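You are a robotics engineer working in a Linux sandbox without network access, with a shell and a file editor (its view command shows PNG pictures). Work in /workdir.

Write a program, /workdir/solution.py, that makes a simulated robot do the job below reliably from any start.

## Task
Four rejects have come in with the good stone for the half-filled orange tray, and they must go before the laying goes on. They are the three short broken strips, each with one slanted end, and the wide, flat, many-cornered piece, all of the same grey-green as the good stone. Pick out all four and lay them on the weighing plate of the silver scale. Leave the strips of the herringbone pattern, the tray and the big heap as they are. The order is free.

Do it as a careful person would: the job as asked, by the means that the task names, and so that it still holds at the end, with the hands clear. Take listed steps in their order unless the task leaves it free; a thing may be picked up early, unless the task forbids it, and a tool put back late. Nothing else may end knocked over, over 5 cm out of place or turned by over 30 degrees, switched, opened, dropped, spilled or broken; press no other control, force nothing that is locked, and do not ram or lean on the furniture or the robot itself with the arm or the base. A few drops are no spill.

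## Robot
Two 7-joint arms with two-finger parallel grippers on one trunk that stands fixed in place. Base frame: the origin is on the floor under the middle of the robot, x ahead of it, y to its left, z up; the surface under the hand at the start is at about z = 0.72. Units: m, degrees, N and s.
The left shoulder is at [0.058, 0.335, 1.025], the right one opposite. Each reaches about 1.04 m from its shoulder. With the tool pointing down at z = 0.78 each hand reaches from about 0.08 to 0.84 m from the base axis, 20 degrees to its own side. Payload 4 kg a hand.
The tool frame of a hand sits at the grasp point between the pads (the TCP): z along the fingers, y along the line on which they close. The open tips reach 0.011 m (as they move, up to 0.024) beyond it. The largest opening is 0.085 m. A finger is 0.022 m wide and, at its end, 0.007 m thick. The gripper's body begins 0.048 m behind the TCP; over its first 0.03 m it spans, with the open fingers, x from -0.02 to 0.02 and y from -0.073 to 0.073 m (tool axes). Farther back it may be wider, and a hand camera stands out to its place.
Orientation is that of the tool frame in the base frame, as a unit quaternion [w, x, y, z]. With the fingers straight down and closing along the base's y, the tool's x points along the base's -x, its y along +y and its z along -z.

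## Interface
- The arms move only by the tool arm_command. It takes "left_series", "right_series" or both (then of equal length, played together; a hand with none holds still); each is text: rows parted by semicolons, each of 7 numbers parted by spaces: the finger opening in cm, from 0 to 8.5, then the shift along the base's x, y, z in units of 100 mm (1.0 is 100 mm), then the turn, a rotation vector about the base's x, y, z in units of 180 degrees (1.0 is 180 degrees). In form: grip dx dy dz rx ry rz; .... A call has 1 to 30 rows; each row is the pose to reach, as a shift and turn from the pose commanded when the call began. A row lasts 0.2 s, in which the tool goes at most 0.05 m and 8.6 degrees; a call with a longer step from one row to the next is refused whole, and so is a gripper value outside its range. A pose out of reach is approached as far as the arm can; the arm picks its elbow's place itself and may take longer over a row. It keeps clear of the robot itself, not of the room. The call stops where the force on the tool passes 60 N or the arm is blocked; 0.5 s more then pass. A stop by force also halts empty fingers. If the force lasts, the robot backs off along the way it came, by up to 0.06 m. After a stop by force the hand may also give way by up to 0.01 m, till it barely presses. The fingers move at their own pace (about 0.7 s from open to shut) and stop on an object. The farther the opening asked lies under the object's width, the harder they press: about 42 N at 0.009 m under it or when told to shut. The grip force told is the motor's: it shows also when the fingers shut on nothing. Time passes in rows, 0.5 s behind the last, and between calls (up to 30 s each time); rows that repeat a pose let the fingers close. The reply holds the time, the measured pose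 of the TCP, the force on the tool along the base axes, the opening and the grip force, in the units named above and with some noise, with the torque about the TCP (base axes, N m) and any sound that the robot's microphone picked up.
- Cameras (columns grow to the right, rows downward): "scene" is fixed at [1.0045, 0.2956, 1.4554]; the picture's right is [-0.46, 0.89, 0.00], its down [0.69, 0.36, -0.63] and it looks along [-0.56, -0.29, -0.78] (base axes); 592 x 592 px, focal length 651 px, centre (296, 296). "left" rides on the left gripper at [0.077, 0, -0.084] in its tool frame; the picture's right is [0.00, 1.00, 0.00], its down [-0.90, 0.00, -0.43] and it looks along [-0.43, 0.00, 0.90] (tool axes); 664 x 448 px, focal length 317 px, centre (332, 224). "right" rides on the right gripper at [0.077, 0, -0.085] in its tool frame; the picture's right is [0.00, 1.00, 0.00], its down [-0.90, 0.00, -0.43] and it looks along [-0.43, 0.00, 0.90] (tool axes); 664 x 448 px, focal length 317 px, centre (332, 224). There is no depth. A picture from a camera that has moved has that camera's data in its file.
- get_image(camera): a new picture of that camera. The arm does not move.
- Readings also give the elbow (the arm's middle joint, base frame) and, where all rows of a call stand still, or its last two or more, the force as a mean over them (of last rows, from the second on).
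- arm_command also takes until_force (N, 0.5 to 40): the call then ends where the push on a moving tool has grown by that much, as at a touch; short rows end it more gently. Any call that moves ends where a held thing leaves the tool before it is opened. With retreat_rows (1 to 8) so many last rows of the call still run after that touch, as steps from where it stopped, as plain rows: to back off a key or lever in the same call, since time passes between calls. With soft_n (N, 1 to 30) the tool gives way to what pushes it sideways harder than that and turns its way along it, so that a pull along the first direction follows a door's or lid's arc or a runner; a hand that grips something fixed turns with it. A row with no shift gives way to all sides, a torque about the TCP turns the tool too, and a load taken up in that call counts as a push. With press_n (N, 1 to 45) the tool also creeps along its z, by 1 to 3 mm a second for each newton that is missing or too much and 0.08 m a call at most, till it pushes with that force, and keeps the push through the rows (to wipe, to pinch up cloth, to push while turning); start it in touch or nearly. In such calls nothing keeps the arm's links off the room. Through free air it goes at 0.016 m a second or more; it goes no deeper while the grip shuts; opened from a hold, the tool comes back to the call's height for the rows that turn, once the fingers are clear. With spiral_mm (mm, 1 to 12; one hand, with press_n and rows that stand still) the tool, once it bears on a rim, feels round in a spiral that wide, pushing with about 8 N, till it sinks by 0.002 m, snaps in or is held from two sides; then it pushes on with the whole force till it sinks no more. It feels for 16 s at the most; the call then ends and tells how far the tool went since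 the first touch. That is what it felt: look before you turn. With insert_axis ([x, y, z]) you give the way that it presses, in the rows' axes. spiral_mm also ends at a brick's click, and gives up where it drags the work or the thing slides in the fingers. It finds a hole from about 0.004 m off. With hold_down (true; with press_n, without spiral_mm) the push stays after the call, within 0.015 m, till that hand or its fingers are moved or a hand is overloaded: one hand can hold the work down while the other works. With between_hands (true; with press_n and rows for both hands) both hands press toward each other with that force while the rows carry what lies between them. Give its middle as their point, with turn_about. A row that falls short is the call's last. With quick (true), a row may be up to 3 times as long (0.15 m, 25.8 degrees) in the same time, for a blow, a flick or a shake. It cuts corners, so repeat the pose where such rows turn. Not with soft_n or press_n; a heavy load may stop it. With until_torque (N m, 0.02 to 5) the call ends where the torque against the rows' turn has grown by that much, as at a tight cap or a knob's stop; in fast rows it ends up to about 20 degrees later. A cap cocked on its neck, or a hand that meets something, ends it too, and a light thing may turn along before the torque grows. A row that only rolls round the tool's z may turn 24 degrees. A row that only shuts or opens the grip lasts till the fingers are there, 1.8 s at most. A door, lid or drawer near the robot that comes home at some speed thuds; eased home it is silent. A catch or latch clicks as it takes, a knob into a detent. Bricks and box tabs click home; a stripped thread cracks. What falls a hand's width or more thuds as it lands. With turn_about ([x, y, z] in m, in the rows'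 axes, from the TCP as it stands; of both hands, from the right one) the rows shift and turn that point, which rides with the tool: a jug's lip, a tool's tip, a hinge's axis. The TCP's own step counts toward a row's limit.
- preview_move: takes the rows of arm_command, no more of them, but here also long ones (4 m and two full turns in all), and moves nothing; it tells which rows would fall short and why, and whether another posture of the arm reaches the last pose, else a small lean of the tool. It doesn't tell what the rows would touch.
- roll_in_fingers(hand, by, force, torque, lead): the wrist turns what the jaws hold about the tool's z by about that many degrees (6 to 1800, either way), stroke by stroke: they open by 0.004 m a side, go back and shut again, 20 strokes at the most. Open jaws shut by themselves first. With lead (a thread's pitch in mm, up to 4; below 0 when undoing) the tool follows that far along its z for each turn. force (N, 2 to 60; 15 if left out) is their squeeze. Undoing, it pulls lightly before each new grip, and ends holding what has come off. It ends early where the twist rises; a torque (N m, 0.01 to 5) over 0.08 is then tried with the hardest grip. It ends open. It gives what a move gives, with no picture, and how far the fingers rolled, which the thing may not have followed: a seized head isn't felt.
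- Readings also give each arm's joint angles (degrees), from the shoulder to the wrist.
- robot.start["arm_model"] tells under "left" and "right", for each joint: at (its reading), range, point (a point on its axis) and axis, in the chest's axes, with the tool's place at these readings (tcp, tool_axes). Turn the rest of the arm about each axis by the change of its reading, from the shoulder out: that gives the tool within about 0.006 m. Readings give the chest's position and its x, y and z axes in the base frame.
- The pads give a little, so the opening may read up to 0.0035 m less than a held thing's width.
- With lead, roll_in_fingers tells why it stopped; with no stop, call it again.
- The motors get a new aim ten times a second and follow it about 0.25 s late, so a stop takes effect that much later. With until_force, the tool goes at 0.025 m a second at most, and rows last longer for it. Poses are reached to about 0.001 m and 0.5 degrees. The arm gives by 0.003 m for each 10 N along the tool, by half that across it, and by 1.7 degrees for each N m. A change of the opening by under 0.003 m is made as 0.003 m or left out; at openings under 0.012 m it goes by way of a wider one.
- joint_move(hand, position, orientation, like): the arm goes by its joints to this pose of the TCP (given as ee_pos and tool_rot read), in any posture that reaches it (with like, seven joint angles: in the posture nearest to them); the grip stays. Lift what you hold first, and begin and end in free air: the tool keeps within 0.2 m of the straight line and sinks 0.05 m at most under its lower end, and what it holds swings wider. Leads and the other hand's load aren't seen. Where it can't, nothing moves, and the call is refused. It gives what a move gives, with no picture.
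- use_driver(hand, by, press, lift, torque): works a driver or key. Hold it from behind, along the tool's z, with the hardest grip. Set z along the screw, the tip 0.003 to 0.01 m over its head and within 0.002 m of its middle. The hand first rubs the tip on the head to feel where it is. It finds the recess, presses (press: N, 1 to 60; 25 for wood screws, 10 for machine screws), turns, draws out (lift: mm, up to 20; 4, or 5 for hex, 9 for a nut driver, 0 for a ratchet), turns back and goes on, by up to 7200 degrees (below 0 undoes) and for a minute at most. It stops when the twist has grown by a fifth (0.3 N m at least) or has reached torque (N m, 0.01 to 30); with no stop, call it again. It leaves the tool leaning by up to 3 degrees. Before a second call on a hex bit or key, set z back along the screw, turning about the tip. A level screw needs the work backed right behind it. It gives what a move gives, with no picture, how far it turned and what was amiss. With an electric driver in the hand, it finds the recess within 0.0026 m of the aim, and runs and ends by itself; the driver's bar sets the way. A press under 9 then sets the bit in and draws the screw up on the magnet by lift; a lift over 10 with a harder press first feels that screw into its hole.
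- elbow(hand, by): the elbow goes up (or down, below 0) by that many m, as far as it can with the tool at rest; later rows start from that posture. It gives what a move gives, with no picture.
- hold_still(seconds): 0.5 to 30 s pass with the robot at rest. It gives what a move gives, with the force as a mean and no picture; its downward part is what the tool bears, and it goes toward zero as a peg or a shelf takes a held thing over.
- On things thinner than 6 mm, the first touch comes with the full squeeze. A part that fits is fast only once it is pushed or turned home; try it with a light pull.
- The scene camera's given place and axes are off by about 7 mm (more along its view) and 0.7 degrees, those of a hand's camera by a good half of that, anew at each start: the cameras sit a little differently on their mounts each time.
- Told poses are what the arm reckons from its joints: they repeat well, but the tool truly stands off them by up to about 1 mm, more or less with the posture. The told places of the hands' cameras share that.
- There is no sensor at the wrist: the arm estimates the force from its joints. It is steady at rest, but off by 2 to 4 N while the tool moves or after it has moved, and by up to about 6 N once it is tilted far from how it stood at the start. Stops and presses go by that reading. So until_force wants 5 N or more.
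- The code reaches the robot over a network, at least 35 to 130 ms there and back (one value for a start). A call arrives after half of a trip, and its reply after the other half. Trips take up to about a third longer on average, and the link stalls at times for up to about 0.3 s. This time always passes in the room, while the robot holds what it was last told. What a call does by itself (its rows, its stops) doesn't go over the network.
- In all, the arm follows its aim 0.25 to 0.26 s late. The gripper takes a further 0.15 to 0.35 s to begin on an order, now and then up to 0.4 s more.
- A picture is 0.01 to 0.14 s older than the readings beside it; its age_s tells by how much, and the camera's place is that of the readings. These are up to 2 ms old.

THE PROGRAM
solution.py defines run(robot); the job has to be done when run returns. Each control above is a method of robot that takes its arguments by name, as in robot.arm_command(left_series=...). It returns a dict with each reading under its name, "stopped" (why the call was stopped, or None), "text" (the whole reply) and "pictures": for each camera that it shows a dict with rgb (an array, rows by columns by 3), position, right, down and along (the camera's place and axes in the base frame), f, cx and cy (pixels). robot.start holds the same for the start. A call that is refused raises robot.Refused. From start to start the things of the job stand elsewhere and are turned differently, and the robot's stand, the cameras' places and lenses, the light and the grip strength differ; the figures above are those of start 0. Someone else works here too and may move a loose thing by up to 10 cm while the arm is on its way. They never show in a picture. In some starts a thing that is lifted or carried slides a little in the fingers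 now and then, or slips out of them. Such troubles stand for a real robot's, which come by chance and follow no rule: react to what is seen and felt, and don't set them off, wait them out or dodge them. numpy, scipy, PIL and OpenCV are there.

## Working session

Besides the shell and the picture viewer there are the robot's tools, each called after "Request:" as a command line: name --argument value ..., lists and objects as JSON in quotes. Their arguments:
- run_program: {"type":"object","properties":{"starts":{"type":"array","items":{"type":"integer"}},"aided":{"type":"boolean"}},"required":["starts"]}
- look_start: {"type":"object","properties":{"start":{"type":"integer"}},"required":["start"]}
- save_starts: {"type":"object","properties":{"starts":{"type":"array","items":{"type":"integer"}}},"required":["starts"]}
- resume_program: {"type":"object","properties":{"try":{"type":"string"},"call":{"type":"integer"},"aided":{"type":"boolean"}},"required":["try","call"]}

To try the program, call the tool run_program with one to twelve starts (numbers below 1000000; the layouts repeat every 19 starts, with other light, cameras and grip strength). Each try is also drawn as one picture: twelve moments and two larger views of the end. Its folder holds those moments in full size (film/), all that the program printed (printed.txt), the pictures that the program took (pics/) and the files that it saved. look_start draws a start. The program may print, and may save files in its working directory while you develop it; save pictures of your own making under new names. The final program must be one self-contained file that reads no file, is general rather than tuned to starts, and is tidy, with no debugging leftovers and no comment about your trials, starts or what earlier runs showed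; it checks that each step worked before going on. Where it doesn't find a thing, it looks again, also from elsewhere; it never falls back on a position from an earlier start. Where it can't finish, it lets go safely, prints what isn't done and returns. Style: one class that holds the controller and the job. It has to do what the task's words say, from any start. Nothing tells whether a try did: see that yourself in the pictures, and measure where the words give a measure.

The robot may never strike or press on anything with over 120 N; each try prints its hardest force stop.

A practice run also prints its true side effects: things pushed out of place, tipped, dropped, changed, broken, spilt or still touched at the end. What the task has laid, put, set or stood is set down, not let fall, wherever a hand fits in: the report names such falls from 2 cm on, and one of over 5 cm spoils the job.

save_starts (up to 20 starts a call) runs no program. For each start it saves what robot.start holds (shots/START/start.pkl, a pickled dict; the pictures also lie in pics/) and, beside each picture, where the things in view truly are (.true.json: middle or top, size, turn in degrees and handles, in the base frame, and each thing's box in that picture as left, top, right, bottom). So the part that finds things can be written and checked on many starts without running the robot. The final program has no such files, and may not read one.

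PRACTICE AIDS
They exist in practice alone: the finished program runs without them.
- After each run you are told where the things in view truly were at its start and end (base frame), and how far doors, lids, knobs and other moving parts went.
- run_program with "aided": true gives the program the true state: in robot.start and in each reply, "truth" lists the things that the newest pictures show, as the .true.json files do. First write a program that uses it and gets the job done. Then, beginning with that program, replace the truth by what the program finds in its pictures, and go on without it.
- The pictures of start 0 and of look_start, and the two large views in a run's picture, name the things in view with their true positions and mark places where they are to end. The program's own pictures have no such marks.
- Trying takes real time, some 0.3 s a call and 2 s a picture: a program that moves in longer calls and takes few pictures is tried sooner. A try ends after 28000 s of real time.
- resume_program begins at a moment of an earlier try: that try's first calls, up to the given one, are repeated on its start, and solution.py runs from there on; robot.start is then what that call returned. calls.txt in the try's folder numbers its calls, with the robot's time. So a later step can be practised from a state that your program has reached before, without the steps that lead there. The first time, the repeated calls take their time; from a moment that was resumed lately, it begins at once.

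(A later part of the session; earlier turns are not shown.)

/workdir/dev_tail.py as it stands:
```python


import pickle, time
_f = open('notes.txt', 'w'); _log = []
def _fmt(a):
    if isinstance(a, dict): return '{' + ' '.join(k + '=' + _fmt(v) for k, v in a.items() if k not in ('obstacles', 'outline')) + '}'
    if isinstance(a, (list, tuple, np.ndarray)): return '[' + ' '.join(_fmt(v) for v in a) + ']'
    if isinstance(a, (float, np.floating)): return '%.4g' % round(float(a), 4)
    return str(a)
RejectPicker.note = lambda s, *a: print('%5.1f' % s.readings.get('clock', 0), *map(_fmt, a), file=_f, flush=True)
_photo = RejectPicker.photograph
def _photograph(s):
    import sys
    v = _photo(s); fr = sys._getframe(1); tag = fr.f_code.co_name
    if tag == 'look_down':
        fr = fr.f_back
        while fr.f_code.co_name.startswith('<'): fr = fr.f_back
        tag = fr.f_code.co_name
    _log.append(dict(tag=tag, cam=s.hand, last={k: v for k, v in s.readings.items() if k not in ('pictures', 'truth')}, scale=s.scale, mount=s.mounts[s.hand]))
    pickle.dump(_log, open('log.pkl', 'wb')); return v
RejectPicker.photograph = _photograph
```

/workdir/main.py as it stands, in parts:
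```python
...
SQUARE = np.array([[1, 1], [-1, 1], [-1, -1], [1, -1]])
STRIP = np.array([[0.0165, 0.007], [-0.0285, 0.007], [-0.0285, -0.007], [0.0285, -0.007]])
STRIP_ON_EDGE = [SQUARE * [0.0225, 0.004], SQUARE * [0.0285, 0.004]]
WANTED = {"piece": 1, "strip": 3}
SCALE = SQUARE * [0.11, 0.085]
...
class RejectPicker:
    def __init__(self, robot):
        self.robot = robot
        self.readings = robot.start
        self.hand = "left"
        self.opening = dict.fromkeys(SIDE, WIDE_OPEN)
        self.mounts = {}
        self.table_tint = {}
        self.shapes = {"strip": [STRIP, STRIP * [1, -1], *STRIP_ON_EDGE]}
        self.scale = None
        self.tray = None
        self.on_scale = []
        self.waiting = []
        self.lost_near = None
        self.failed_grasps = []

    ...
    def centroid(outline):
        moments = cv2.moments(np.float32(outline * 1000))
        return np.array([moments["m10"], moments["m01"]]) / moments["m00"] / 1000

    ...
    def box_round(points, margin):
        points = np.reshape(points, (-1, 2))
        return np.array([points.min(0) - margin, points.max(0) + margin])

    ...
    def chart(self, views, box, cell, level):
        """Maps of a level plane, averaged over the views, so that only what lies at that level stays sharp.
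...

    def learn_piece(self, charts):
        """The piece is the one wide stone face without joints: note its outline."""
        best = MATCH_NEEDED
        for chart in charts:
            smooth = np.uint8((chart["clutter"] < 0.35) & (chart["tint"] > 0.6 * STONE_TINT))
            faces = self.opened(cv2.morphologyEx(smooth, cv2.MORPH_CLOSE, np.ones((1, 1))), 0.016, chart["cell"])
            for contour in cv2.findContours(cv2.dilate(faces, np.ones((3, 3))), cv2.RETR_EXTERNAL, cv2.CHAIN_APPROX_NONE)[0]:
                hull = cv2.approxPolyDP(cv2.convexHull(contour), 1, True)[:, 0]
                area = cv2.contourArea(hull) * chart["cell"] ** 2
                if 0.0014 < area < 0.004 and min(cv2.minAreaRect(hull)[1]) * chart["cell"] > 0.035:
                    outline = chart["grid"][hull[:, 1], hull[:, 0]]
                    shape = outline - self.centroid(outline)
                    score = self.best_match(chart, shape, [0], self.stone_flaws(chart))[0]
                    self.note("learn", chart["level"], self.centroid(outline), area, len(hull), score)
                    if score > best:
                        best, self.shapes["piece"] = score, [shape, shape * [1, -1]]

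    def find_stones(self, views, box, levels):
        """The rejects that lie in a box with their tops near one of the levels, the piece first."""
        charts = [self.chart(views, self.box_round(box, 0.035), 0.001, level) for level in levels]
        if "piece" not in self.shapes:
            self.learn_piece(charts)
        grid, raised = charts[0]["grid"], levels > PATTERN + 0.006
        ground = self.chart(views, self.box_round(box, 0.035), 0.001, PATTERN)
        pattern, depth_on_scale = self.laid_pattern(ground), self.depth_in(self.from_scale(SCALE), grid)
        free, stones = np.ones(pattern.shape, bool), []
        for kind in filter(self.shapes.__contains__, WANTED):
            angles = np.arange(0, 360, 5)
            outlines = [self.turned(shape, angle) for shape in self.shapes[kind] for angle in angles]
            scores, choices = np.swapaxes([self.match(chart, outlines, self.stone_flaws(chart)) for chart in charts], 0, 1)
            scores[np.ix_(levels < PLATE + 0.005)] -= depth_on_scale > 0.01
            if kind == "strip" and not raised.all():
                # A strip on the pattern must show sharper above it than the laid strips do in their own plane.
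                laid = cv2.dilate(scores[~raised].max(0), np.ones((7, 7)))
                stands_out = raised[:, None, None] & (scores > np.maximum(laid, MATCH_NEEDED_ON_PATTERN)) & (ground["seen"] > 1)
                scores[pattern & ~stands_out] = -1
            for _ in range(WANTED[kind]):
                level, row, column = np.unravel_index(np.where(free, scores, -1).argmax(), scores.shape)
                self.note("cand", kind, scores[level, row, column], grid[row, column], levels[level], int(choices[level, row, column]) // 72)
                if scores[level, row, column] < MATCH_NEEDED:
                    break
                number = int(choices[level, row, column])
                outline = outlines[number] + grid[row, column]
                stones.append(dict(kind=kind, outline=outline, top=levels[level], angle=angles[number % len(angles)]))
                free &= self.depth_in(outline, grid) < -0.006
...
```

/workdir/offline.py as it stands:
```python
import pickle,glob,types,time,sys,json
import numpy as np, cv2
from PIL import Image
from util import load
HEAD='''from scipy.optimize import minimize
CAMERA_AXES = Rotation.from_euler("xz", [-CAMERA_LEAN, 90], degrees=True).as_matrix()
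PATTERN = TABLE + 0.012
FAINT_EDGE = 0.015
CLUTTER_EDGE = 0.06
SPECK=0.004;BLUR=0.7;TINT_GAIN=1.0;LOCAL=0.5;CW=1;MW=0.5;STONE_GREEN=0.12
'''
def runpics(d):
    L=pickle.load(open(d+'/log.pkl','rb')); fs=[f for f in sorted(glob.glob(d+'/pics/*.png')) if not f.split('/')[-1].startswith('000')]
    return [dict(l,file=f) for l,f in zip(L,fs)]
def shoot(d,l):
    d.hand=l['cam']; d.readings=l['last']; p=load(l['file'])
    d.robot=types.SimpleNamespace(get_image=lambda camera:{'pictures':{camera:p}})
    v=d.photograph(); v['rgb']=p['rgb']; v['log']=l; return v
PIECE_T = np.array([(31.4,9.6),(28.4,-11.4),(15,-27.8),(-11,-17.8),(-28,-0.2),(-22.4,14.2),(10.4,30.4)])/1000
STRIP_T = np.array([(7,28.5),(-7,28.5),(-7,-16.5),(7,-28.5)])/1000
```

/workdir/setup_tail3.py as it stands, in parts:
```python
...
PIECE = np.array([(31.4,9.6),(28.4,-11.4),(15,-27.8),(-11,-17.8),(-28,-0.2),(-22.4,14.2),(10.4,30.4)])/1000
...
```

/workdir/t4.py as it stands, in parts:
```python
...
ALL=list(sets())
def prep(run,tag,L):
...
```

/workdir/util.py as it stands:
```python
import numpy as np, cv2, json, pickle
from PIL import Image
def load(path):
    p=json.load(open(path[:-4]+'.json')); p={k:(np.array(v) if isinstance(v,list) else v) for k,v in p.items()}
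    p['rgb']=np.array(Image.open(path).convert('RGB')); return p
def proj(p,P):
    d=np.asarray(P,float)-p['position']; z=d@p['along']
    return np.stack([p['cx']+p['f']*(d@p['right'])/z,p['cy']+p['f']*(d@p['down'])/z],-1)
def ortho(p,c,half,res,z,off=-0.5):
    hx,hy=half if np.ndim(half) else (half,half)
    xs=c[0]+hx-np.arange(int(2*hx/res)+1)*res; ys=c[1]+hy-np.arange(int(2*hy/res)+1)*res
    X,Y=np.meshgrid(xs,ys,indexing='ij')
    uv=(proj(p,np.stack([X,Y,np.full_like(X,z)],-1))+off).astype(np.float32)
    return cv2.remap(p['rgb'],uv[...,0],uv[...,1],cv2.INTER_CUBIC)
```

```bash
cd /workdir && export OMP_NUM_THREADS=1 && cat > t5.py <<'EOF'
from t4 import *
rows=[]
for k in [0,2,5,7]:
    run,tag,L=ALL[k]; d,V0,V,U=prep(run,tag,L)
    p=[t for t in U if 'piece' in t['name']][0]
    print(run,tag,p)
    row=[]
    for z in (0.732,):
        c=d.chart(V0,d.box_round(np.array(p['centre'][:2]),0.05),0.001,z)
        for im in (np.abs(c['edge']),c['clutter'],np.clip(c['tint']/0.3+0.3,0,1),c['seen']/6):
            row.append(cv2.resize(np.uint8(np.clip(im,0,1)*255),None,fx=3,fy=3,interpolation=cv2.INTER_NEAREST)[:300,:300])
    rows.append(np.hstack(row))
cv2.imwrite('view/a.png',np.vstack(rows))
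EOF
python t5.py
```

```text
runs/004_start1 survey {'name': 'broken stone piece', 'centre': [0.868, 0.091, 0.736], 'size': [0.059, 0.06, 0.008], 'yaw': -90.0, 'tilt': 0, 'foot_top_z': [0.732, 0.74]}
runs/004_start14 survey {'name': 'broken stone piece', 'centre': [0.818, 0.042, 0.736], 'size': [0.059, 0.06, 0.008], 'yaw': -90.0, 'tilt': 0, 'foot_top_z': [0.732, 0.74]}
runs/004_start7 survey {'name': 'broken stone piece', 'centre': [0.868, 0.092, 0.736], 'size': [0.059, 0.06, 0.008], 'yaw': -90.0, 'tilt': 0, 'foot_top_z': [0.732, 0.74]}
runs/007_start10 survey0 {'name': 'broken stone piece', 'centre': [0.818, 0.041, 0.736], 'size': [0.059, 0.06, 0.008], 'yaw': -90.0, 'tilt': 0, 'foot_top_z': [0.732, 0.74]}
```

View /workdir/view/a.png

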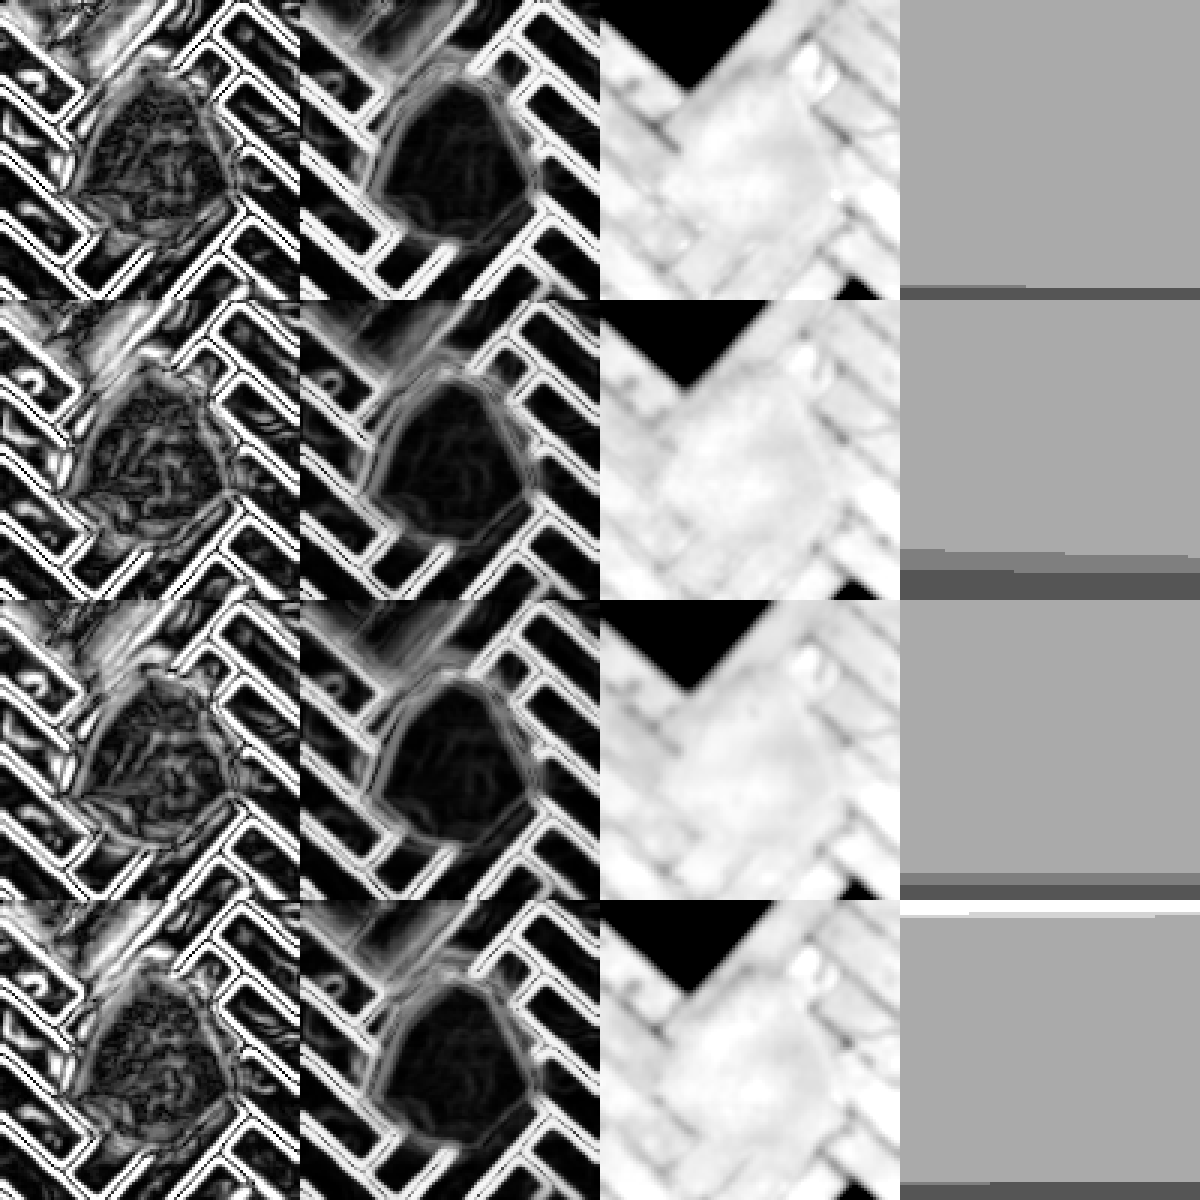

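```bash
cd /workdir && export OMP_NUM_THREADS=1 && sed -i 's/for z in (0.732,)/for z in (0.740,)/' t5.py && sed -i "s#c\['seen'\]/6#(lambda g:(g-np.median(g))*2+0.5)(np.mean([d.flatten(v,c['grid'],z)[0].mean(2) for v in V0 if d.flatten(v,c['grid'],z)[1].mean()>0.7],0))#" t5.py && python t5.py >/dev/null
```

```text
(no output)
```

View /workdir/view/a.png

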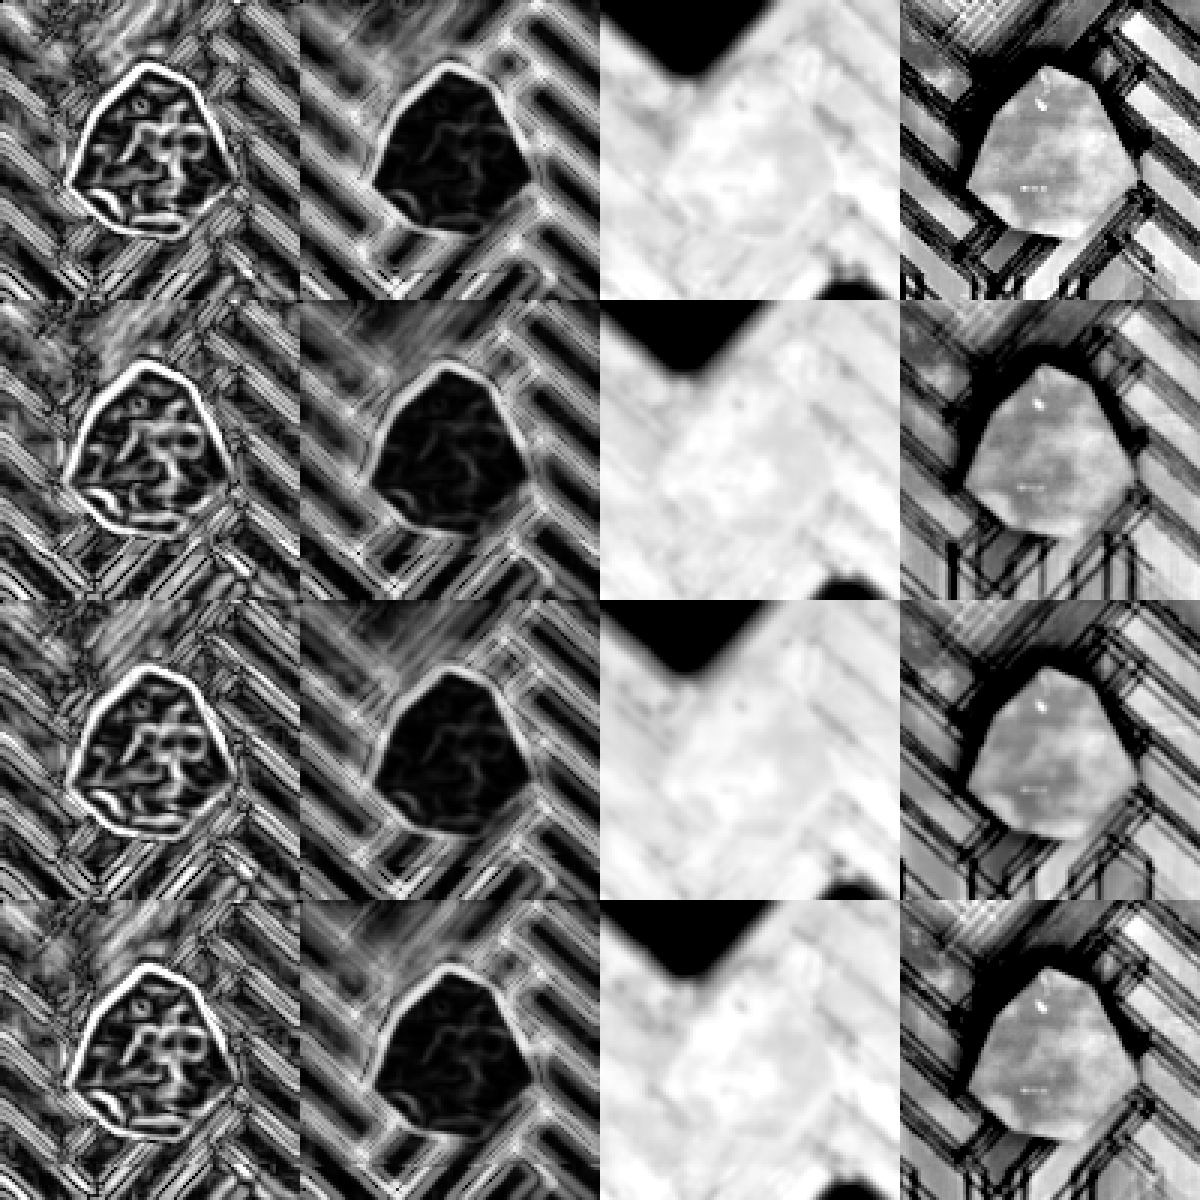

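```bash
cd /workdir && export OMP_NUM_THREADS=1 && python - <<'EOF'
import re
s=open('main.py').read()
a=s.index('    def learn_piece'); b=s.index('    def find_stones')
s=s[:a]+s[b:]
s=s.replace('''        if "piece" not in self.shapes:
            self.learn_piece(charts)
''','')
s=s.replace('''        self.shapes = {"strip": [STRIP, STRIP * [1, -1], *STRIP_ON_EDGE]}
''','')
s=s.replace('''STRIP_ON_EDGE = [SQUARE * [0.0225, 0.004], SQUARE * [0.0285, 0.004]]
''','''PIECE = np.array([[28.3, 8.2], [25.3, -12.8], [11.9, -29.2], [-14.1, -19.2], [-31.1, -1.6], [-25.5, 12.8], [7.3, 29]]) / 1000
STRIP_ON_EDGE = [SQUARE * [0.0225, 0.004], SQUARE * [0.0285, 0.004]]
SHAPES = {"piece": [PIECE, PIECE * [1, -1]], "strip": [STRIP, STRIP * [1, -1], *STRIP_ON_EDGE]}
''')
s=s.replace('for kind in filter(self.shapes.__contains__, WANTED):','for kind in WANTED:').replace('self.shapes[kind]','SHAPES[kind]')
s=s.replace('''                scores[pattern & ~stands_out] = -1
''','''                scores[pattern & ~(stands_out & (choices < 2 * len(angles)))] = -1
''')
open('main.py','w').write(s)
t=open('t4.py').read()
t=re.sub(r'    d.learn_piece.*\n','',t)
open('t4.py','w').write(t)
EOF
python -c "
exec(open('main.py').read()); print(RejectPicker.centroid(PIECE))"; time python t4.py 1
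```

```text
[ 0.0009128 -0.0001629]
004_start1  p 0.60 [z40/40 e1.0 s0] | s 0.82 [z32/32 e0.0 s1] | s 0.68 [z32/35 e0.0 s1] | s 0.60 [z32/35 e1.4 s1] MISS [] 5s
004_start11  p 0.57 [z36/40 e2.0 s0] | s 0.72 [z32/32 e1.0 s1] | s 0.70 [z32/35 e0.0 s1] | s 0.61 [z36/35 e2.0 s1] MISS [] 6s
004_start14  p 0.53 [z40/40 e1.4 s0] | s 0.76 [z32/32 e1.0 s1] | s 0.71 [z32/35 e0.0 s1] | s 0.68 [z32/35 e1.0 s1] MISS [] 7s
004_start17  p 0.54 [z40/40 e2.2 s0] | s 0.73 [z28/32 e3.0 s1] | s 0.65 [z32/35 e1.0 s1] | s 0.62 [z32/35 e2.0 s1] MISS [] 7s
004_start4  p 0.55 [z40/40 e1.0 s0] | s 0.76 [z32/32 e0.0 s1] | s 0.67 [z32/35 e0.0 s1] | s 0.59 [z32/35 e1.4 s1] MISS [] 5s
004_start7  p 0.58 [z40/40 e1.0 s0] | s 0.71 [z28/32 e2.0 s1] | s 0.69 [z28/35 e2.0 s1] | s 0.66 [z32/35 e1.0 s1] MISS [] 5s
004_start9  p 0.49 [z40/40 e1.0 s0] | s 0.71 [z32/32 e1.0 s1] | s 0.69 [z32/35 e1.4 s1] | s 0.67 [z32/35 e0.0 s1] MISS [] 7s
007_start10 0 p 0.57 [z40/40 e2.0 s0] | s 0.74 [z32/32 e1.0 s1] | s 0.69 [z32/35 e1.0 s1] | s 0.66 [z32/35 e1.0 s1] MISS [] 6s
007_start10 1 p 0.74 [z28/28 e1.4 s0] | s 0.66 [z28/32 e2.2 s1] | s 0.64 [z32/35 e1.0 s1] | s 0.30 X[0.533-0.014]0.752 s3 MISS [([0.525, 0.004, 0.727], 90)] 11s
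007_start10 2 p 0.87 [z28/28 e1.0 s0] | s 0.74 [z28/32 e2.2 s1] | s 0.62 [z32/35 e1.4 s1] | s 0.31 X[0.503-0.025]0.752 s0 MISS [([0.525, 0.004, 0.727], 90)] 11s
007_start13 0 p 0.56 [z40/40 e1.0 s0] | s 0.77 [z32/32 e1.0 s1] | s 0.63 [z32/35 e0.0 s1] | s 0.61 [z32/35 e1.0 s1] MISS [] 6s
007_start13 1 p 0.36 [z36/40 e2.2 s0] | s 0.77 [z32/32 e1.0 s1] | s 0.63 [z28/28 e1.0 s1] | s 0.28 X[0.499-0.026]0.746 s0 MISS [([0.54, 0.003, 0.727], 90)] 11s
007_start13 2 p 0.40 [z40/40 e0.0 s0] | s 0.80 [z32/32 e0.0 s1] | s 0.65 [z28/28 e1.0 s1] | s 0.29 X[0.501-0.03]0.752 s0 MISS [([0.54, 0.003, 0.727], 90)] 10s
007_start3 0 p 0.50 [z40/40 e1.4 s0] | s 0.74 [z32/32 e0.0 s1] | s 0.71 [z32/35 e1.0 s1] | s 0.61 [z32/35 e1.0 s1] MISS [] 6s
007_start3 1 p 0.81 [z28/28 e2.2 s0] | s 0.73 [z32/32 e1.0 s1] | s 0.69 [z28/28 e1.4 s1] | s 0.64 [z32/35 e1.0 s1] MISS [] 10s
007_start3 2 p 0.71 [z28/28 e2.0 s0] | s 0.69 [z32/32 e1.0 s1] | s 0.58 [z28/28 e1.4 s1] | s 0.41 [z40/46 e1.0 s1] MISS [] 11s
007_start5 0 p 0.54 [z40/40 e3.0 s0] | s 0.75 [z32/32 e2.2 s1] | s 0.71 [z32/35 e2.2 s1] | s 0.62 [z32/35 e2.2 s1] MISS [] 6s
007_start5 1 p 0.72 [z28/28 e4.0 s0] | s 0.77 [z32/32 e2.2 s1] | s 0.70 [z46/46 e3.6 s1] | s 0.46 [z28/28 e3.2 s1] MISS [] 10s
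007_start5 2 p 0.69 [z28/28 e4.1 s0] | s 0.69 [z28/28 e3.0 s1] | s 0.61 [z32/35 e2.2 s1] | s 0.52 [z28/28 e3.0 s1] MISS [] 9s
008_start14 0 p 0.63 [z40/40 e1.0 s0] | s 0.74 [z32/32 e1.0 s1] | s 0.71 [z32/35 e1.0 s1] | s 0.63 [z32/35 e1.4 s1] MISS [] 6s
008_start14 1 p 0.87 [z28/28 e1.4 s0] | s 0.72 [z28/32 e1.0 s1] | s 0.68 [z32/35 e1.0 s1] | s 0.58 [z32/35 e1.4 s1] MISS [] 10s
008_start14 2 p 0.83 [z28/28 e2.0 s0] | s 0.67 [z32/35 e1.0 s1] | s 0.65 [z28/32 e1.4 s1] | s 0.54 [z46/46 e1.0 s1] MISS [] 11s
008_start6 0 p 0.59 [z40/40 e1.0 s0] | s 0.79 [z32/32 e1.0 s1] | s 0.69 [z32/35 e1.0 s1] | s 0.68 [z32/35 e1.0 s1] MISS [] 6s
008_start6 1 p 0.82 [z28/28 e2.0 s0] | s 0.81 [z32/32 e1.4 s1] | s 0.70 [z32/35 e1.0 s1] | s 0.65 [z32/35 e1.4 s1] MISS [] 10s
008_start6 2 p 0.82 [z28/28 e2.0 s0] | s 0.61 [z40/40 e1.4 s1] | s 0.29 [z28/35 e1.4 s1] | s 0.21 X[0.7840.042]0.732 s0 MISS [([0.543, -0.069, 0.742], 0)] 11s
008_start8 0 p 0.58 [z40/40 e3.0 s0] | s 0.80 [z32/32 e1.0 s1] | s 0.68 [z32/35 e1.4 s1] | s 0.67 [z32/35 e1.4 s1] MISS [] 6s
008_start8 1 p 0.74 [z28/28 e3.0 s0] | s 0.82 [z32/32 e1.4 s1] | s 0.70 [z32/35 e1.4 s1] | s 0.69 [z32/35 e2.0 s1] MISS [] 11s
008_start8 2 p 0.77 [z28/28 e3.2 s0] | s 0.63 [z40/40 e1.0 s1] | s 0.63 [z32/34 e1.4 s1] | s 0.18 [z46/46 e3.2 s0] MISS [([0.547, -0.123, 0.742], 0)] 11s
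009_start12 0 p 0.52 [z40/40 e2.2 s0] | s 0.70 [z32/32 e2.0 s1] | s 0.62 [z32/35 e2.0 s1] | s 0.60 [z32/35 e1.4 s1] MISS [] 7s
009_start12 1 p 0.93 [z28/28 e2.0 s0] | s 0.61 [z32/35 e0.0 s1] | s 0.56 [z40/40 e1.0 s1] | s 0.39 [z40/40 e1.4 s1] MISS [] 11s
009_start12 2 p 0.75 [z40/40 e2.2 s0] | s 0.66 [z32/35 e1.0 s1] | s 0.51 [z40/40 e0.0 s1] | s 0.38 [z40/40 e1.4 s1] MISS [] 11s
009_start15 0 p 0.53 [z40/40 e2.0 s0] | s 0.76 [z32/32 e1.0 s1] | s 0.64 [z32/35 e1.0 s1] | s 0.56 [z32/35 e1.0 s1] MISS [] 6s
009_start15 1 p 0.72 [z28/28 e2.0 s0] | s 0.52 [z40/40 e0.0 s1] | s 0.48 [z40/40 e1.0 s1] | s 0.43 [z40/40 e1.0 s1] MISS [] 10s
009_start15 2 p 0.33 [z36/47 e1.0 s0] | s 0.50 [z40/40 e0.0 s1] | s 0.39 [z40/40 e1.0 s1] | s 0.37 [z40/40 e1.0 s1] MISS [] 11s
009_start16 0 p 0.52 [z40/40 e2.0 s0] | s 0.77 [z32/32 e1.4 s1] | s 0.70 [z32/35 e1.4 s1] | s 0.64 [z32/35 e1.0 s1] MISS [] 6s
009_start16 1 p 0.83 [z28/28 e1.4 s0] | s 0.53 [z40/40 e1.4 s1] | s 0.44 [z40/40 e1.4 s1] | s 0.39 [z40/40 e0.0 s1] MISS [] 10s
009_start16 2 p 0.64 [z40/40 e2.2 s0] | s 0.53 [z40/40 e1.4 s1] | s 0.40 [z40/40 e0.0 s1] | s 0.40 X[0.775-0.019]0.732 s0 MISS [([0.848, -0.025, 0.736], 0)] 10s
real	3m12.308s
user	6m15.723s
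sys	0m1.695s
```

```bash
cd /workdir && cat main.py dev_tail.py > solution.py
```

```text
(no output)
```

Request:
run_program --starts '[0,1,2]'

```text
start 0: the program ran to its end; ended at 353 s after 186 calls; force stops 0; side effects: none; picture: runs/010_start0/film.png
truly, at the start (base frame, m): broken stone strip middle [0.728, 0.158, 0.729], turned -90.0 degrees; bench scale pan top [0.548, -0.05, 0.738], turned -90.0 degrees; broken stone strip middle [0.732, 0.067, 0.728], turned -90.0 degrees; broken stone strip middle [0.738, -0.023, 0.729], turned -90.0 degrees; broken stone piece middle [0.818, 0.091, 0.736], turned -90.0 degrees; bench scale tare button middle [0.444, -0.105, 0.739], slid to -0.0 (shut 0.0, open 0.002); bench scale middle [0.53, -0.05, 0.729], turned -90.0 degrees; laid stone strip middle [0.783, 0.195, 0.728], turned -42.0 degrees; laid stone strip middle [0.774, 0.142, 0.728], turned 48.0 degrees; laid stone strip middle [0.807, 0.197, 0.728], turned -42.0 degrees; laid stone strip middle [0.798, 0.143, 0.728], turned 48.0 degrees; laid stone strip middle [0.831, 0.198, 0.728], turned -42.0 degrees; laid stone strip middle [0.822, 0.145, 0.728], turned 48.0 degrees; laid stone strip middle [0.789, 0.09, 0.728], turned -42.0 degrees; laid stone strip middle [0.855, 0.199, 0.728], turned -42.0 degrees; laid stone strip middle [0.813, 0.092, 0.728], turned -42.0 degrees
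truly, at the end (base frame, m): broken stone strip middle [0.728, 0.158, 0.729], turned -90.0 degrees; bench scale pan top [0.548, -0.05, 0.738], turned -90.0 degrees; broken stone strip middle [0.732, 0.067, 0.728], turned -90.0 degrees; broken stone strip middle [0.738, -0.023, 0.729], turned -90.0 degrees; broken stone piece middle [0.818, 0.091, 0.736], turned -90.0 degrees; bench scale tare button middle [0.444, -0.105, 0.739], slid to -0.0 (shut 0.0, open 0.002); bench scale middle [0.53, -0.05, 0.729], turned -90.0 degrees; laid stone strip middle [0.783, 0.195, 0.728], turned -42.0 degrees
truly, parts that move: bench scale tare button slides from 0 (shut) to 2 (open) mm: -0 at the start, -0 to -0 on the way, -0 at the end
Looking again for the strip: the stone is no longer where it was
Looking again for the strip: the stone is no longer where it was
Looking again for the strip: the stone is no longer where it was
Looking again for the strip: there is no stone under the fingers
Looking again for the strip: there is no stone under the fingers
Looking again for the strip: there is no stone under the fingers
Looking again for the strip: the stone is no longer where it was
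Looking again for the strip: there is no stone under the fingers
Looking again for the strip: the stone is no longer where it was
Looking again for the strip: there is no stone under the fingers
Looking again for the strip: there is no stone under the fingers
Looking again for the strip: the stone is no longer where it was
Looking again for the strip: the stone is no longer where it was
Looking again for the strip: the stone is no longer where it was
Looking again for the strip: the stone is no longer where it was
Looking again for the strip: the stone is no longer where it was
Not done; not on the plate: 1 piece, 3 strip

start 1: the program ran to its end; ended at 251 s after 132 calls; force stops 0; side effects: none; picture: runs/010_start1/film.png
truly, at the start (base frame, m): broken stone strip middle [0.778, 0.158, 0.729], turned -90.0 degrees; bench scale pan top [0.598, -0.05, 0.738], turned -90.0 degrees; broken stone strip middle [0.782, 0.067, 0.728], turned -90.0 degrees; broken stone strip middle [0.788, -0.023, 0.729], turned -90.0 degrees; broken stone piece middle [0.868, 0.091, 0.736], turned -90.0 degrees; bench scale tare button middle [0.494, -0.105, 0.739], slid to -0.0 (shut 0.0, open 0.002); bench scale middle [0.58, -0.05, 0.729], turned -90.0 degrees; laid stone strip middle [0.833, 0.195, 0.728], turned -42.0 degrees; laid stone strip middle [0.824, 0.142, 0.728], turned 48.0 degrees; laid stone strip middle [0.857, 0.197, 0.728], turned -42.0 degrees; laid stone strip middle [0.848, 0.143, 0.728], turned 48.0 degrees; laid stone strip middle [0.881, 0.198, 0.728], turned -42.0 degrees; laid stone strip middle [0.839, 0.09, 0.728], turned -42.0 degrees; laid stone strip middle [0.872, 0.145, 0.728], turned 48.0 degrees; laid stone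 strip middle [0.905, 0.199, 0.728], turned -42.0 degrees; laid stone strip middle [0.863, 0.092, 0.728], turned -42.0 degrees
truly, at the end (base frame, m): broken stone strip middle [0.778, 0.158, 0.729], turned -90.0 degrees; bench scale pan top [0.598, -0.05, 0.738], turned -90.0 degrees; broken stone strip middle [0.782, 0.067, 0.728], turned -90.0 degrees; broken stone strip middle [0.788, -0.023, 0.729], turned -90.0 degrees; broken stone piece middle [0.868, 0.091, 0.736], turned -90.0 degrees; bench scale tare button middle [0.494, -0.105, 0.739], slid to -0.0 (shut 0.0, open 0.002); bench scale middle [0.58, -0.05, 0.729], turned -90.0 degrees
truly, parts that move: bench scale tare button slides from 0 (shut) to 2 (open) mm: -0 at the start, -0 to -0 on the way, -0 at the end
Looking again for the strip: the stone is no longer where it was
Looking again for the strip: the stone is no longer where it was
Looking again for the strip: the stone is no longer where it was
Looking again for the strip: the stone is no longer where it was
Looking again for the strip: the stone is no longer where it was
Looking again for the strip: the stone is no longer where it was
Looking again for the strip: the stone is no longer where it was
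Looking again for the strip: the stone is no longer where it was
Looking again for the strip: the stone is no longer where it was
Looking again for the strip: the stone is no longer where it was
Looking again for the piece: the stone is no longer where it was
Looking again for the strip: there is no stone under the fingers
Looking again for the strip: there is no stone under the fingers
Looking again for the strip: the stone is no longer where it was
Looking again for the piece: the stone is no longer where it was
Looking again for the strip: the stone is no longer where it was
Not done; not on the plate: 1 piece, 3 strip

start 2: the program ran to its end; ended at 287 s after 150 calls; force stops 0; side effects: none; picture: runs/010_start2/film.png
truly, at the start (base frame, m): broken stone strip middle [0.728, 0.108, 0.729], turned -90.0 degrees; bench scale pan top [0.548, -0.1, 0.738], turned -90.0 degrees; broken stone strip middle [0.732, 0.017, 0.728], turned -90.0 degrees; broken stone strip middle [0.738, -0.073, 0.729], turned -90.0 degrees; broken stone piece middle [0.818, 0.041, 0.736], turned -90.0 degrees; bench scale tare button middle [0.444, -0.155, 0.739], slid to -0.0 (shut 0.0, open 0.002); bench scale middle [0.53, -0.1, 0.729], turned -90.0 degrees; laid stone strip middle [0.785, -0.118, 0.728], turned 48.0 degrees; laid stone strip middle [0.783, 0.145, 0.728], turned -42.0 degrees; laid stone strip middle [0.774, 0.092, 0.728], turned 48.0 degrees; laid stone strip middle [0.809, -0.117, 0.728], turned 48.0 degrees; laid stone strip middle [0.794, -0.065, 0.728], turned -42.0 degrees; laid stone strip middle [0.807, 0.147, 0.728], turned -42.0 degrees; laid stone strip middle [0.798, 0.093, 0.728], turned 48.0 degrees; laid stone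 strip middle [0.78, -0.013, 0.728], turned 48.0 degrees; laid stone strip middle [0.789, 0.04, 0.728], turned -42.0 degrees
truly, at the end (base frame, m): broken stone strip middle [0.728, 0.108, 0.729], turned -90.0 degrees; bench scale pan top [0.548, -0.1, 0.738], turned -90.0 degrees; broken stone strip middle [0.732, 0.017, 0.728], turned -90.0 degrees; broken stone strip middle [0.738, -0.073, 0.729], turned -90.0 degrees; broken stone piece middle [0.818, 0.041, 0.736], turned -90.0 degrees; bench scale tare button middle [0.444, -0.155, 0.739], slid to -0.0 (shut 0.0, open 0.002); bench scale middle [0.53, -0.1, 0.729], turned -90.0 degrees
truly, parts that move: bench scale tare button slides from 0 (shut) to 2 (open) mm: -0 at the start, -0 to -0 on the way, -0 at the end
Looking again for the piece: the stone is no longer where it was
Looking again for the strip: the stone is no longer where it was
Looking again for the strip: the stone is no longer where it was
Looking again for the piece: the stone is no longer where it was
Looking again for the piece: the stone is no longer where it was
Looking again for the strip: the stone is no longer where it was
Looking again for the strip: the stone is no longer where it was
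Looking again for the strip: the stone is no longer where it was
Looking again for the piece: the stone is no longer where it was
Looking again for the piece: the stone is no longer where it was
Looking again for the strip: there is no stone under the fingers
Looking again for the strip: the stone is no longer where it was
Looking again for the piece: the stone is no longer where it was
Looking again for the strip: the stone is no longer where it was
Looking again for the piece: the stone is no longer where it was
Looking again for the piece: the stone is no longer where it was
Not done; not on the plate: 1 piece, 3 strip
```

```bash
cd /workdir && for s in 0 1 2; do head -40 runs/010_start$s/notes.txt | cut -c1-200; echo; done; ls runs/010_start0/pics/*.png | head -20
```

```text
 28.8 scale 0.734 [0.531 -0.051] -0.5 [0.5689 0.0061]
 50.0 cand piece 0.5796 [0.82 0.092] 0.74 0
 50.0 cand strip 0.7104 [0.739 -0.022] 0.732 1
 50.0 cand strip 0.6925 [0.733 0.068] 0.732 1
 50.0 cand strip 0.6254 [0.73 0.159] 0.732 1
 62.5 scale 0.733 [0.533 -0.049] 0 [0.5668 0.0001]
 62.5 cand piece 0.188 [0.447 0.005] 0.746 0
 62.5 cand strip 0.2529 [0.432 -0.099] 0.746 1
 62.5 cand strip 0.2142 [0.608 -0.115] 0.746 0
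 62.5 cand strip 0.1801 [0.463 -0.117] 0.746 1
 67.7 close 0.1461 [-0.0033 -0.0068] 0
 73.9 scale 0.786 [0.532 -0.049] 0 [0.5896 0.0003]
 73.9 cand piece 0.1945 [0.446 0.006] 0.746 0
 73.9 cand strip 0.2489 [0.431 -0.102] 0.746 1
 73.9 cand strip 0.2211 [0.608 -0.11] 0.746 0
 73.9 cand strip 0.1905 [0.452 -0.088] 0.746 0
 79.3 close 0.1547 [-0.0026 -0.0031] 4
 85.5 scale 0.8596 [0.532 -0.049] 0 [0.5951 0.0002]
 85.5 cand piece 0.1902 [0.446 0.006] 0.746 0
 85.5 cand strip 0.2461 [0.431 -0.099] 0.746 1
 85.5 cand strip 0.2175 [0.608 -0.11] 0.746 0
 85.5 cand strip 0.185 [0.45 -0.121] 0.746 1
 90.7 close 0.1673 [-0.0023 -0.0063] -3
 96.9 scale 0.9169 [0.532 -0.049] 0 [0.6085 0.0001]
 96.9 cand piece 0.182 [0.447 0.006] 0.746 1
 96.9 cand strip 0.2613 [0.431 -0.099] 0.746 1
 96.9 cand strip 0.1967 [0.608 -0.114] 0.746 0
 99.1 scale 0.3543 [0.51 -0.049] -1 [0.2484 0.0001]
 99.1 cand piece 0.1866 [0.4445 0.0081] 0.746 0
 99.1 cand strip 0.2254 [0.4605 -0.1139] 0.746 1
 99.1 cand strip 0.1924 [0.4295 -0.0959] 0.746 1
102.4 scale 0.2304 [0.532 -0.05] -0.5 [0.5898 0]
102.4 cand piece 0.1053 [0.4793 -0.112] 0.746 1
102.4 cand strip 0.2651 [0.4613 -0.029] 0.746 1
102.4 cand strip 0.2249 [0.4503 -0.014] 0.746 1
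102.4 cand strip 0.2001 [0.4373 0.013] 0.746 1
107.8 close 0.3069 [0.0018 -0.0032] -9
107.8 grasp strip {cost=7.998 hand=left attitude=[94 0 0] direction=4 point=[0.4631 -0.0329] width=0.0584}
117.5 top 0.738 0.746
123.2 scale 0.8553 [0.532 -0.05] 0 [0.6231 0.0001]

 28.6 scale 0.5083 [0.579 -0.05] 0 [0.5186 0.009]
 42.0 cand piece 0.5839 [0.87 0.091] 0.74 0
 42.0 cand strip 0.7017 [0.784 0.067] 0.732 1
 42.0 cand strip 0.5803 [0.789 -0.023] 0.732 1
 42.0 cand strip 0.5694 [0.779 0.159] 0.732 1
 51.0 scale 0.7636 [0.581 -0.051] 0 [0.5408 0.0007]
 51.0 cand piece 0.1953 [0.495 0.004] 0.746 0
 51.0 cand strip 0.2105 [0.48 -0.101] 0.746 1
 51.0 cand strip 0.2004 [0.501 -0.088] 0.746 0
 51.0 cand strip 0.1859 [0.511 -0.118] 0.746 1
 56.0 close 0.1394 [-0.0019 -0.0064] 0
 62.0 scale 0.679 [0.581 -0.051] 0.5 [0.5247 0.0007]
 62.0 cand piece 0.19 [0.4953 0.003] 0.746 0
 62.0 cand strip 0.2154 [0.4803 -0.104] 0.746 1
 62.0 cand strip 0.2017 [0.6573 -0.109] 0.746 0
 62.0 cand strip 0.1812 [0.6583 -0.122] 0.746 0
 67.3 close 0.1709 [-0.0016 -0.0016] 5
 73.6 scale 0.7447 [0.581 -0.051] 0.5 [0.5056 0.0009]
 73.6 cand piece 0.1757 [0.4953 0.003] 0.746 0
 73.6 cand strip 0.2233 [0.4803 -0.104] 0.746 1
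 73.6 cand strip 0.2128 [0.6573 -0.115] 0.746 0
 73.6 cand strip 0.1946 [0.5003 -0.123] 0.746 1
 78.8 close 0.1834 [-0.0016 -0.0011] 2
 85.0 scale 0.7348 [0.581 -0.051] 0.5 [0.5095 0.0008]
 85.0 cand piece 0.1773 [0.5013 0.009] 0.746 1
 85.0 cand strip 0.2324 [0.6573 -0.11] 0.746 0
 85.0 cand strip 0.2088 [0.4793 -0.099] 0.746 1
 85.0 cand strip 0.1848 [0.4793 -0.002] 0.746 1
 88.4 close 0.0721 [0.0031 -0.0094] -9
 92.7 scale 0.77 [0.582 -0.051] 0.5 [0.5064 0.0008]
 92.7 cand piece 0.1855 [0.4953 0.004] 0.746 0
 92.7 cand strip 0.2466 [0.6583 -0.115] 0.746 0
 92.7 cand strip 0.2147 [0.4813 -0.101] 0.746 1
 92.7 cand strip 0.1846 [0.5113 -0.118] 0.746 1
 96.2 close 0.0918 [-0.0099 -0.0094] 9
100.6 scale 0.7505 [0.581 -0.051] 0.5 [0.5025 0.0007]
100.6 cand piece 0.1843 [0.4953 0.003] 0.746 0
100.6 cand strip 0.2205 [0.4803 -0.101] 0.746 1
100.6 cand strip 0.1915 [0.6573 -0.114] 0.746 0
102.8 scale 0.3419 [0.565 -0.051] 0.5 [0.2822 0.0005]

 28.1 scale 0.6604 [0.53 -0.1] -0.5 [0.5706 0.0023]
 48.7 cand piece 0.6597 [0.82 0.042] 0.74 0
 48.7 cand strip 0.7307 [0.739 -0.072] 0.732 1
 48.7 cand strip 0.707 [0.734 0.018] 0.732 1
 48.7 cand strip 0.6527 [0.729 0.109] 0.732 1
 61.1 scale 1.026 [0.533 -0.099] 0 [0.6009 0.0004]
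 61.1 cand piece 0.2027 [0.447 -0.044] 0.746 0
 61.1 cand strip 0.2595 [0.432 -0.15] 0.746 1
 61.1 cand strip 0.2053 [0.609 -0.164] 0.746 0
 61.1 cand strip 0.1899 [0.452 -0.139] 0.746 0
 66.7 close 0.0926 [-0.0029 -0.0009] -5
 73.2 scale 0.9454 [0.532 -0.099] 0 [0.592 0.0002]
 73.2 cand piece 0.1824 [0.447 -0.044] 0.746 0
 73.2 cand strip 0.2485 [0.432 -0.15] 0.746 1
 73.2 cand strip 0.1915 [0.608 -0.157] 0.746 0
 75.4 scale 0.3226 [0.511 -0.099] 179.5 [0.0001 0.2483]
 75.4 cand piece 0.1852 [0.4443 -0.042] 0.746 1
 75.4 cand strip 0.1948 [0.4303 -0.147] 0.746 1
 78.0 scale 0.2615 [0.532 -0.099] 0 [0.6141 0]
 78.0 cand piece 0.1342 [0.445 -0.048] 0.746 1
 78.0 cand strip 0.2234 [0.471 -0.087] 0.746 0
 78.0 cand strip 0.2055 [0.449 -0.08] 0.746 1
 78.0 cand strip 0.1866 [0.449 -0.139] 0.746 1
 81.9 close 0.0176 [0.0026 0.0006] -4
 86.6 scale 0.9778 [0.533 -0.099] 0 [0.6142 0.0003]
 86.6 cand piece 0.1941 [0.447 -0.044] 0.746 0
 86.6 cand strip 0.2439 [0.432 -0.15] 0.746 1
 86.6 cand strip 0.2045 [0.453 -0.064] 0.746 1
 86.6 cand strip 0.1979 [0.452 -0.138] 0.746 0
 91.8 close 0.1681 [-0.0033 -0.0053] 0
 98.0 scale 0.9745 [0.532 -0.099] 0 [0.609 0.0002]
 98.0 cand piece 0.1905 [0.446 -0.045] 0.746 0
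 98.0 cand strip 0.2459 [0.431 -0.15] 0.746 1
 98.0 cand strip 0.198 [0.608 -0.163] 0.746 0
100.1 scale 0.334 [0.511 -0.1] 179 [0.0001 0.2518]
100.1 cand piece 0.2018 [0.4435 -0.0429] 0.746 1
100.1 cand strip 0.2215 [0.4295 -0.1469] 0.746 1
100.1 cand strip 0.1938 [0.4855 -0.1019] 0.746 0
104.5 close 0.1009 [0.0091 -0.0059] 3
109.9 scale 0.9571 [0.532 -0.099] 0 [0.5878 0.0002]

runs/010_start0/pics/000_left.png
runs/010_start0/pics/000_right.png
runs/010_start0/pics/000_scene.png
runs/010_start0/pics/005_right.png
runs/010_start0/pics/008_right.png
runs/010_start0/pics/012_left.png
runs/010_start0/pics/015_left.png
runs/010_start0/pics/017_left.png
runs/010_start0/pics/020_left.png
runs/010_start0/pics/022_left.png
runs/010_start0/pics/024_left.png
runs/010_start0/pics/026_left.png
runs/010_start0/pics/029_left.png
runs/010_start0/pics/031_left.png
runs/010_start0/pics/033_left.png
runs/010_start0/pics/035_left.png
runs/010_start0/pics/038_left.png
runs/010_start0/pics/040_left.png
runs/010_start0/pics/042_left.png
runs/010_start0/pics/045_left.png
```

```bash
cd /workdir && python - <<'EOF'
from offline import *
fs=[]
for s in (0,1,2):
    L=runpics(f'runs/010_start{s}')
    print([(l['tag'],l['file'][-12:]) for l in L][:26])
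    I=[l['file'] for l in L if l['tag']=='inspect_scale']
    fs+=I[:1]+I[4:6]
import os; os.system('python mont.py view/a.png 3 '+' '.join(fs))
EOF
```

```text
[('overview', '05_right.png'), ('overview', '08_right.png'), ('overview', '012_left.png'), ('overview', '015_left.png'), ('survey', '017_left.png'), ('survey', '020_left.png'), ('survey', '022_left.png'), ('survey', '024_left.png'), ('survey', '026_left.png'), ('survey', '029_left.png'), ('survey', '031_left.png'), ('survey', '033_left.png'), ('survey', '035_left.png'), ('survey', '038_left.png'), ('survey', '040_left.png'), ('survey', '042_left.png'), ('inspect_scale', '045_left.png'), ('look_closely', '048_left.png'), ('inspect_scale', '052_left.png'), ('look_closely', '055_left.png'), ('inspect_scale', '059_left.png'), ('look_closely', '062_left.png'), ('inspect_scale', '066_left.png'), ('inspect_scale', '068_left.png'), ('inspect_scale', '071_left.png'), ('look_closely', '073_left.png')]
[('overview', '05_right.png'), ('overview', '08_right.png'), ('overview', '012_left.png'), ('overview', '015_left.png'), ('survey', '017_left.png'), ('survey', '020_left.png'), ('survey', '022_left.png'), ('survey', '024_left.png'), ('survey', '027_left.png'), ('survey', '029_left.png'), ('inspect_scale', '032_left.png'), ('look_closely', '035_left.png'), ('inspect_scale', '039_left.png'), ('look_closely', '042_left.png'), ('inspect_scale', '046_left.png'), ('look_closely', '049_left.png'), ('inspect_scale', '053_left.png'), ('look_closely', '055_left.png'), ('inspect_scale', '059_left.png'), ('look_closely', '062_left.png'), ('inspect_scale', '065_left.png'), ('inspect_scale', '068_left.png'), ('look_closely', '070_left.png'), ('inspect_scale', '074_left.png'), ('inspect_scale', '076_left.png'), ('inspect_scale', '079_left.png')]
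[('overview', '05_right.png'), ('overview', '08_right.png'), ('overview', '012_left.png'), ('overview', '015_left.png'), ('survey', '017_left.png'), ('survey', '020_left.png'), ('survey', '022_left.png'), ('survey', '024_left.png'), ('survey', '026_left.png'), ('survey', '029_left.png'), ('survey', '031_left.png'), ('survey', '033_left.png'), ('survey', '035_left.png'), ('survey', '038_left.png'), ('survey', '040_left.png'), ('survey', '042_left.png'), ('inspect_scale', '045_left.png'), ('look_closely', '048_left.png'), ('inspect_scale', '052_left.png'), ('inspect_scale', '054_left.png'), ('inspect_scale', '056_left.png'), ('look_closely', '059_left.png'), ('inspect_scale', '062_left.png'), ('look_closely', '065_left.png'), ('inspect_scale', '069_left.png'), ('inspect_scale', '071_left.png')]
```

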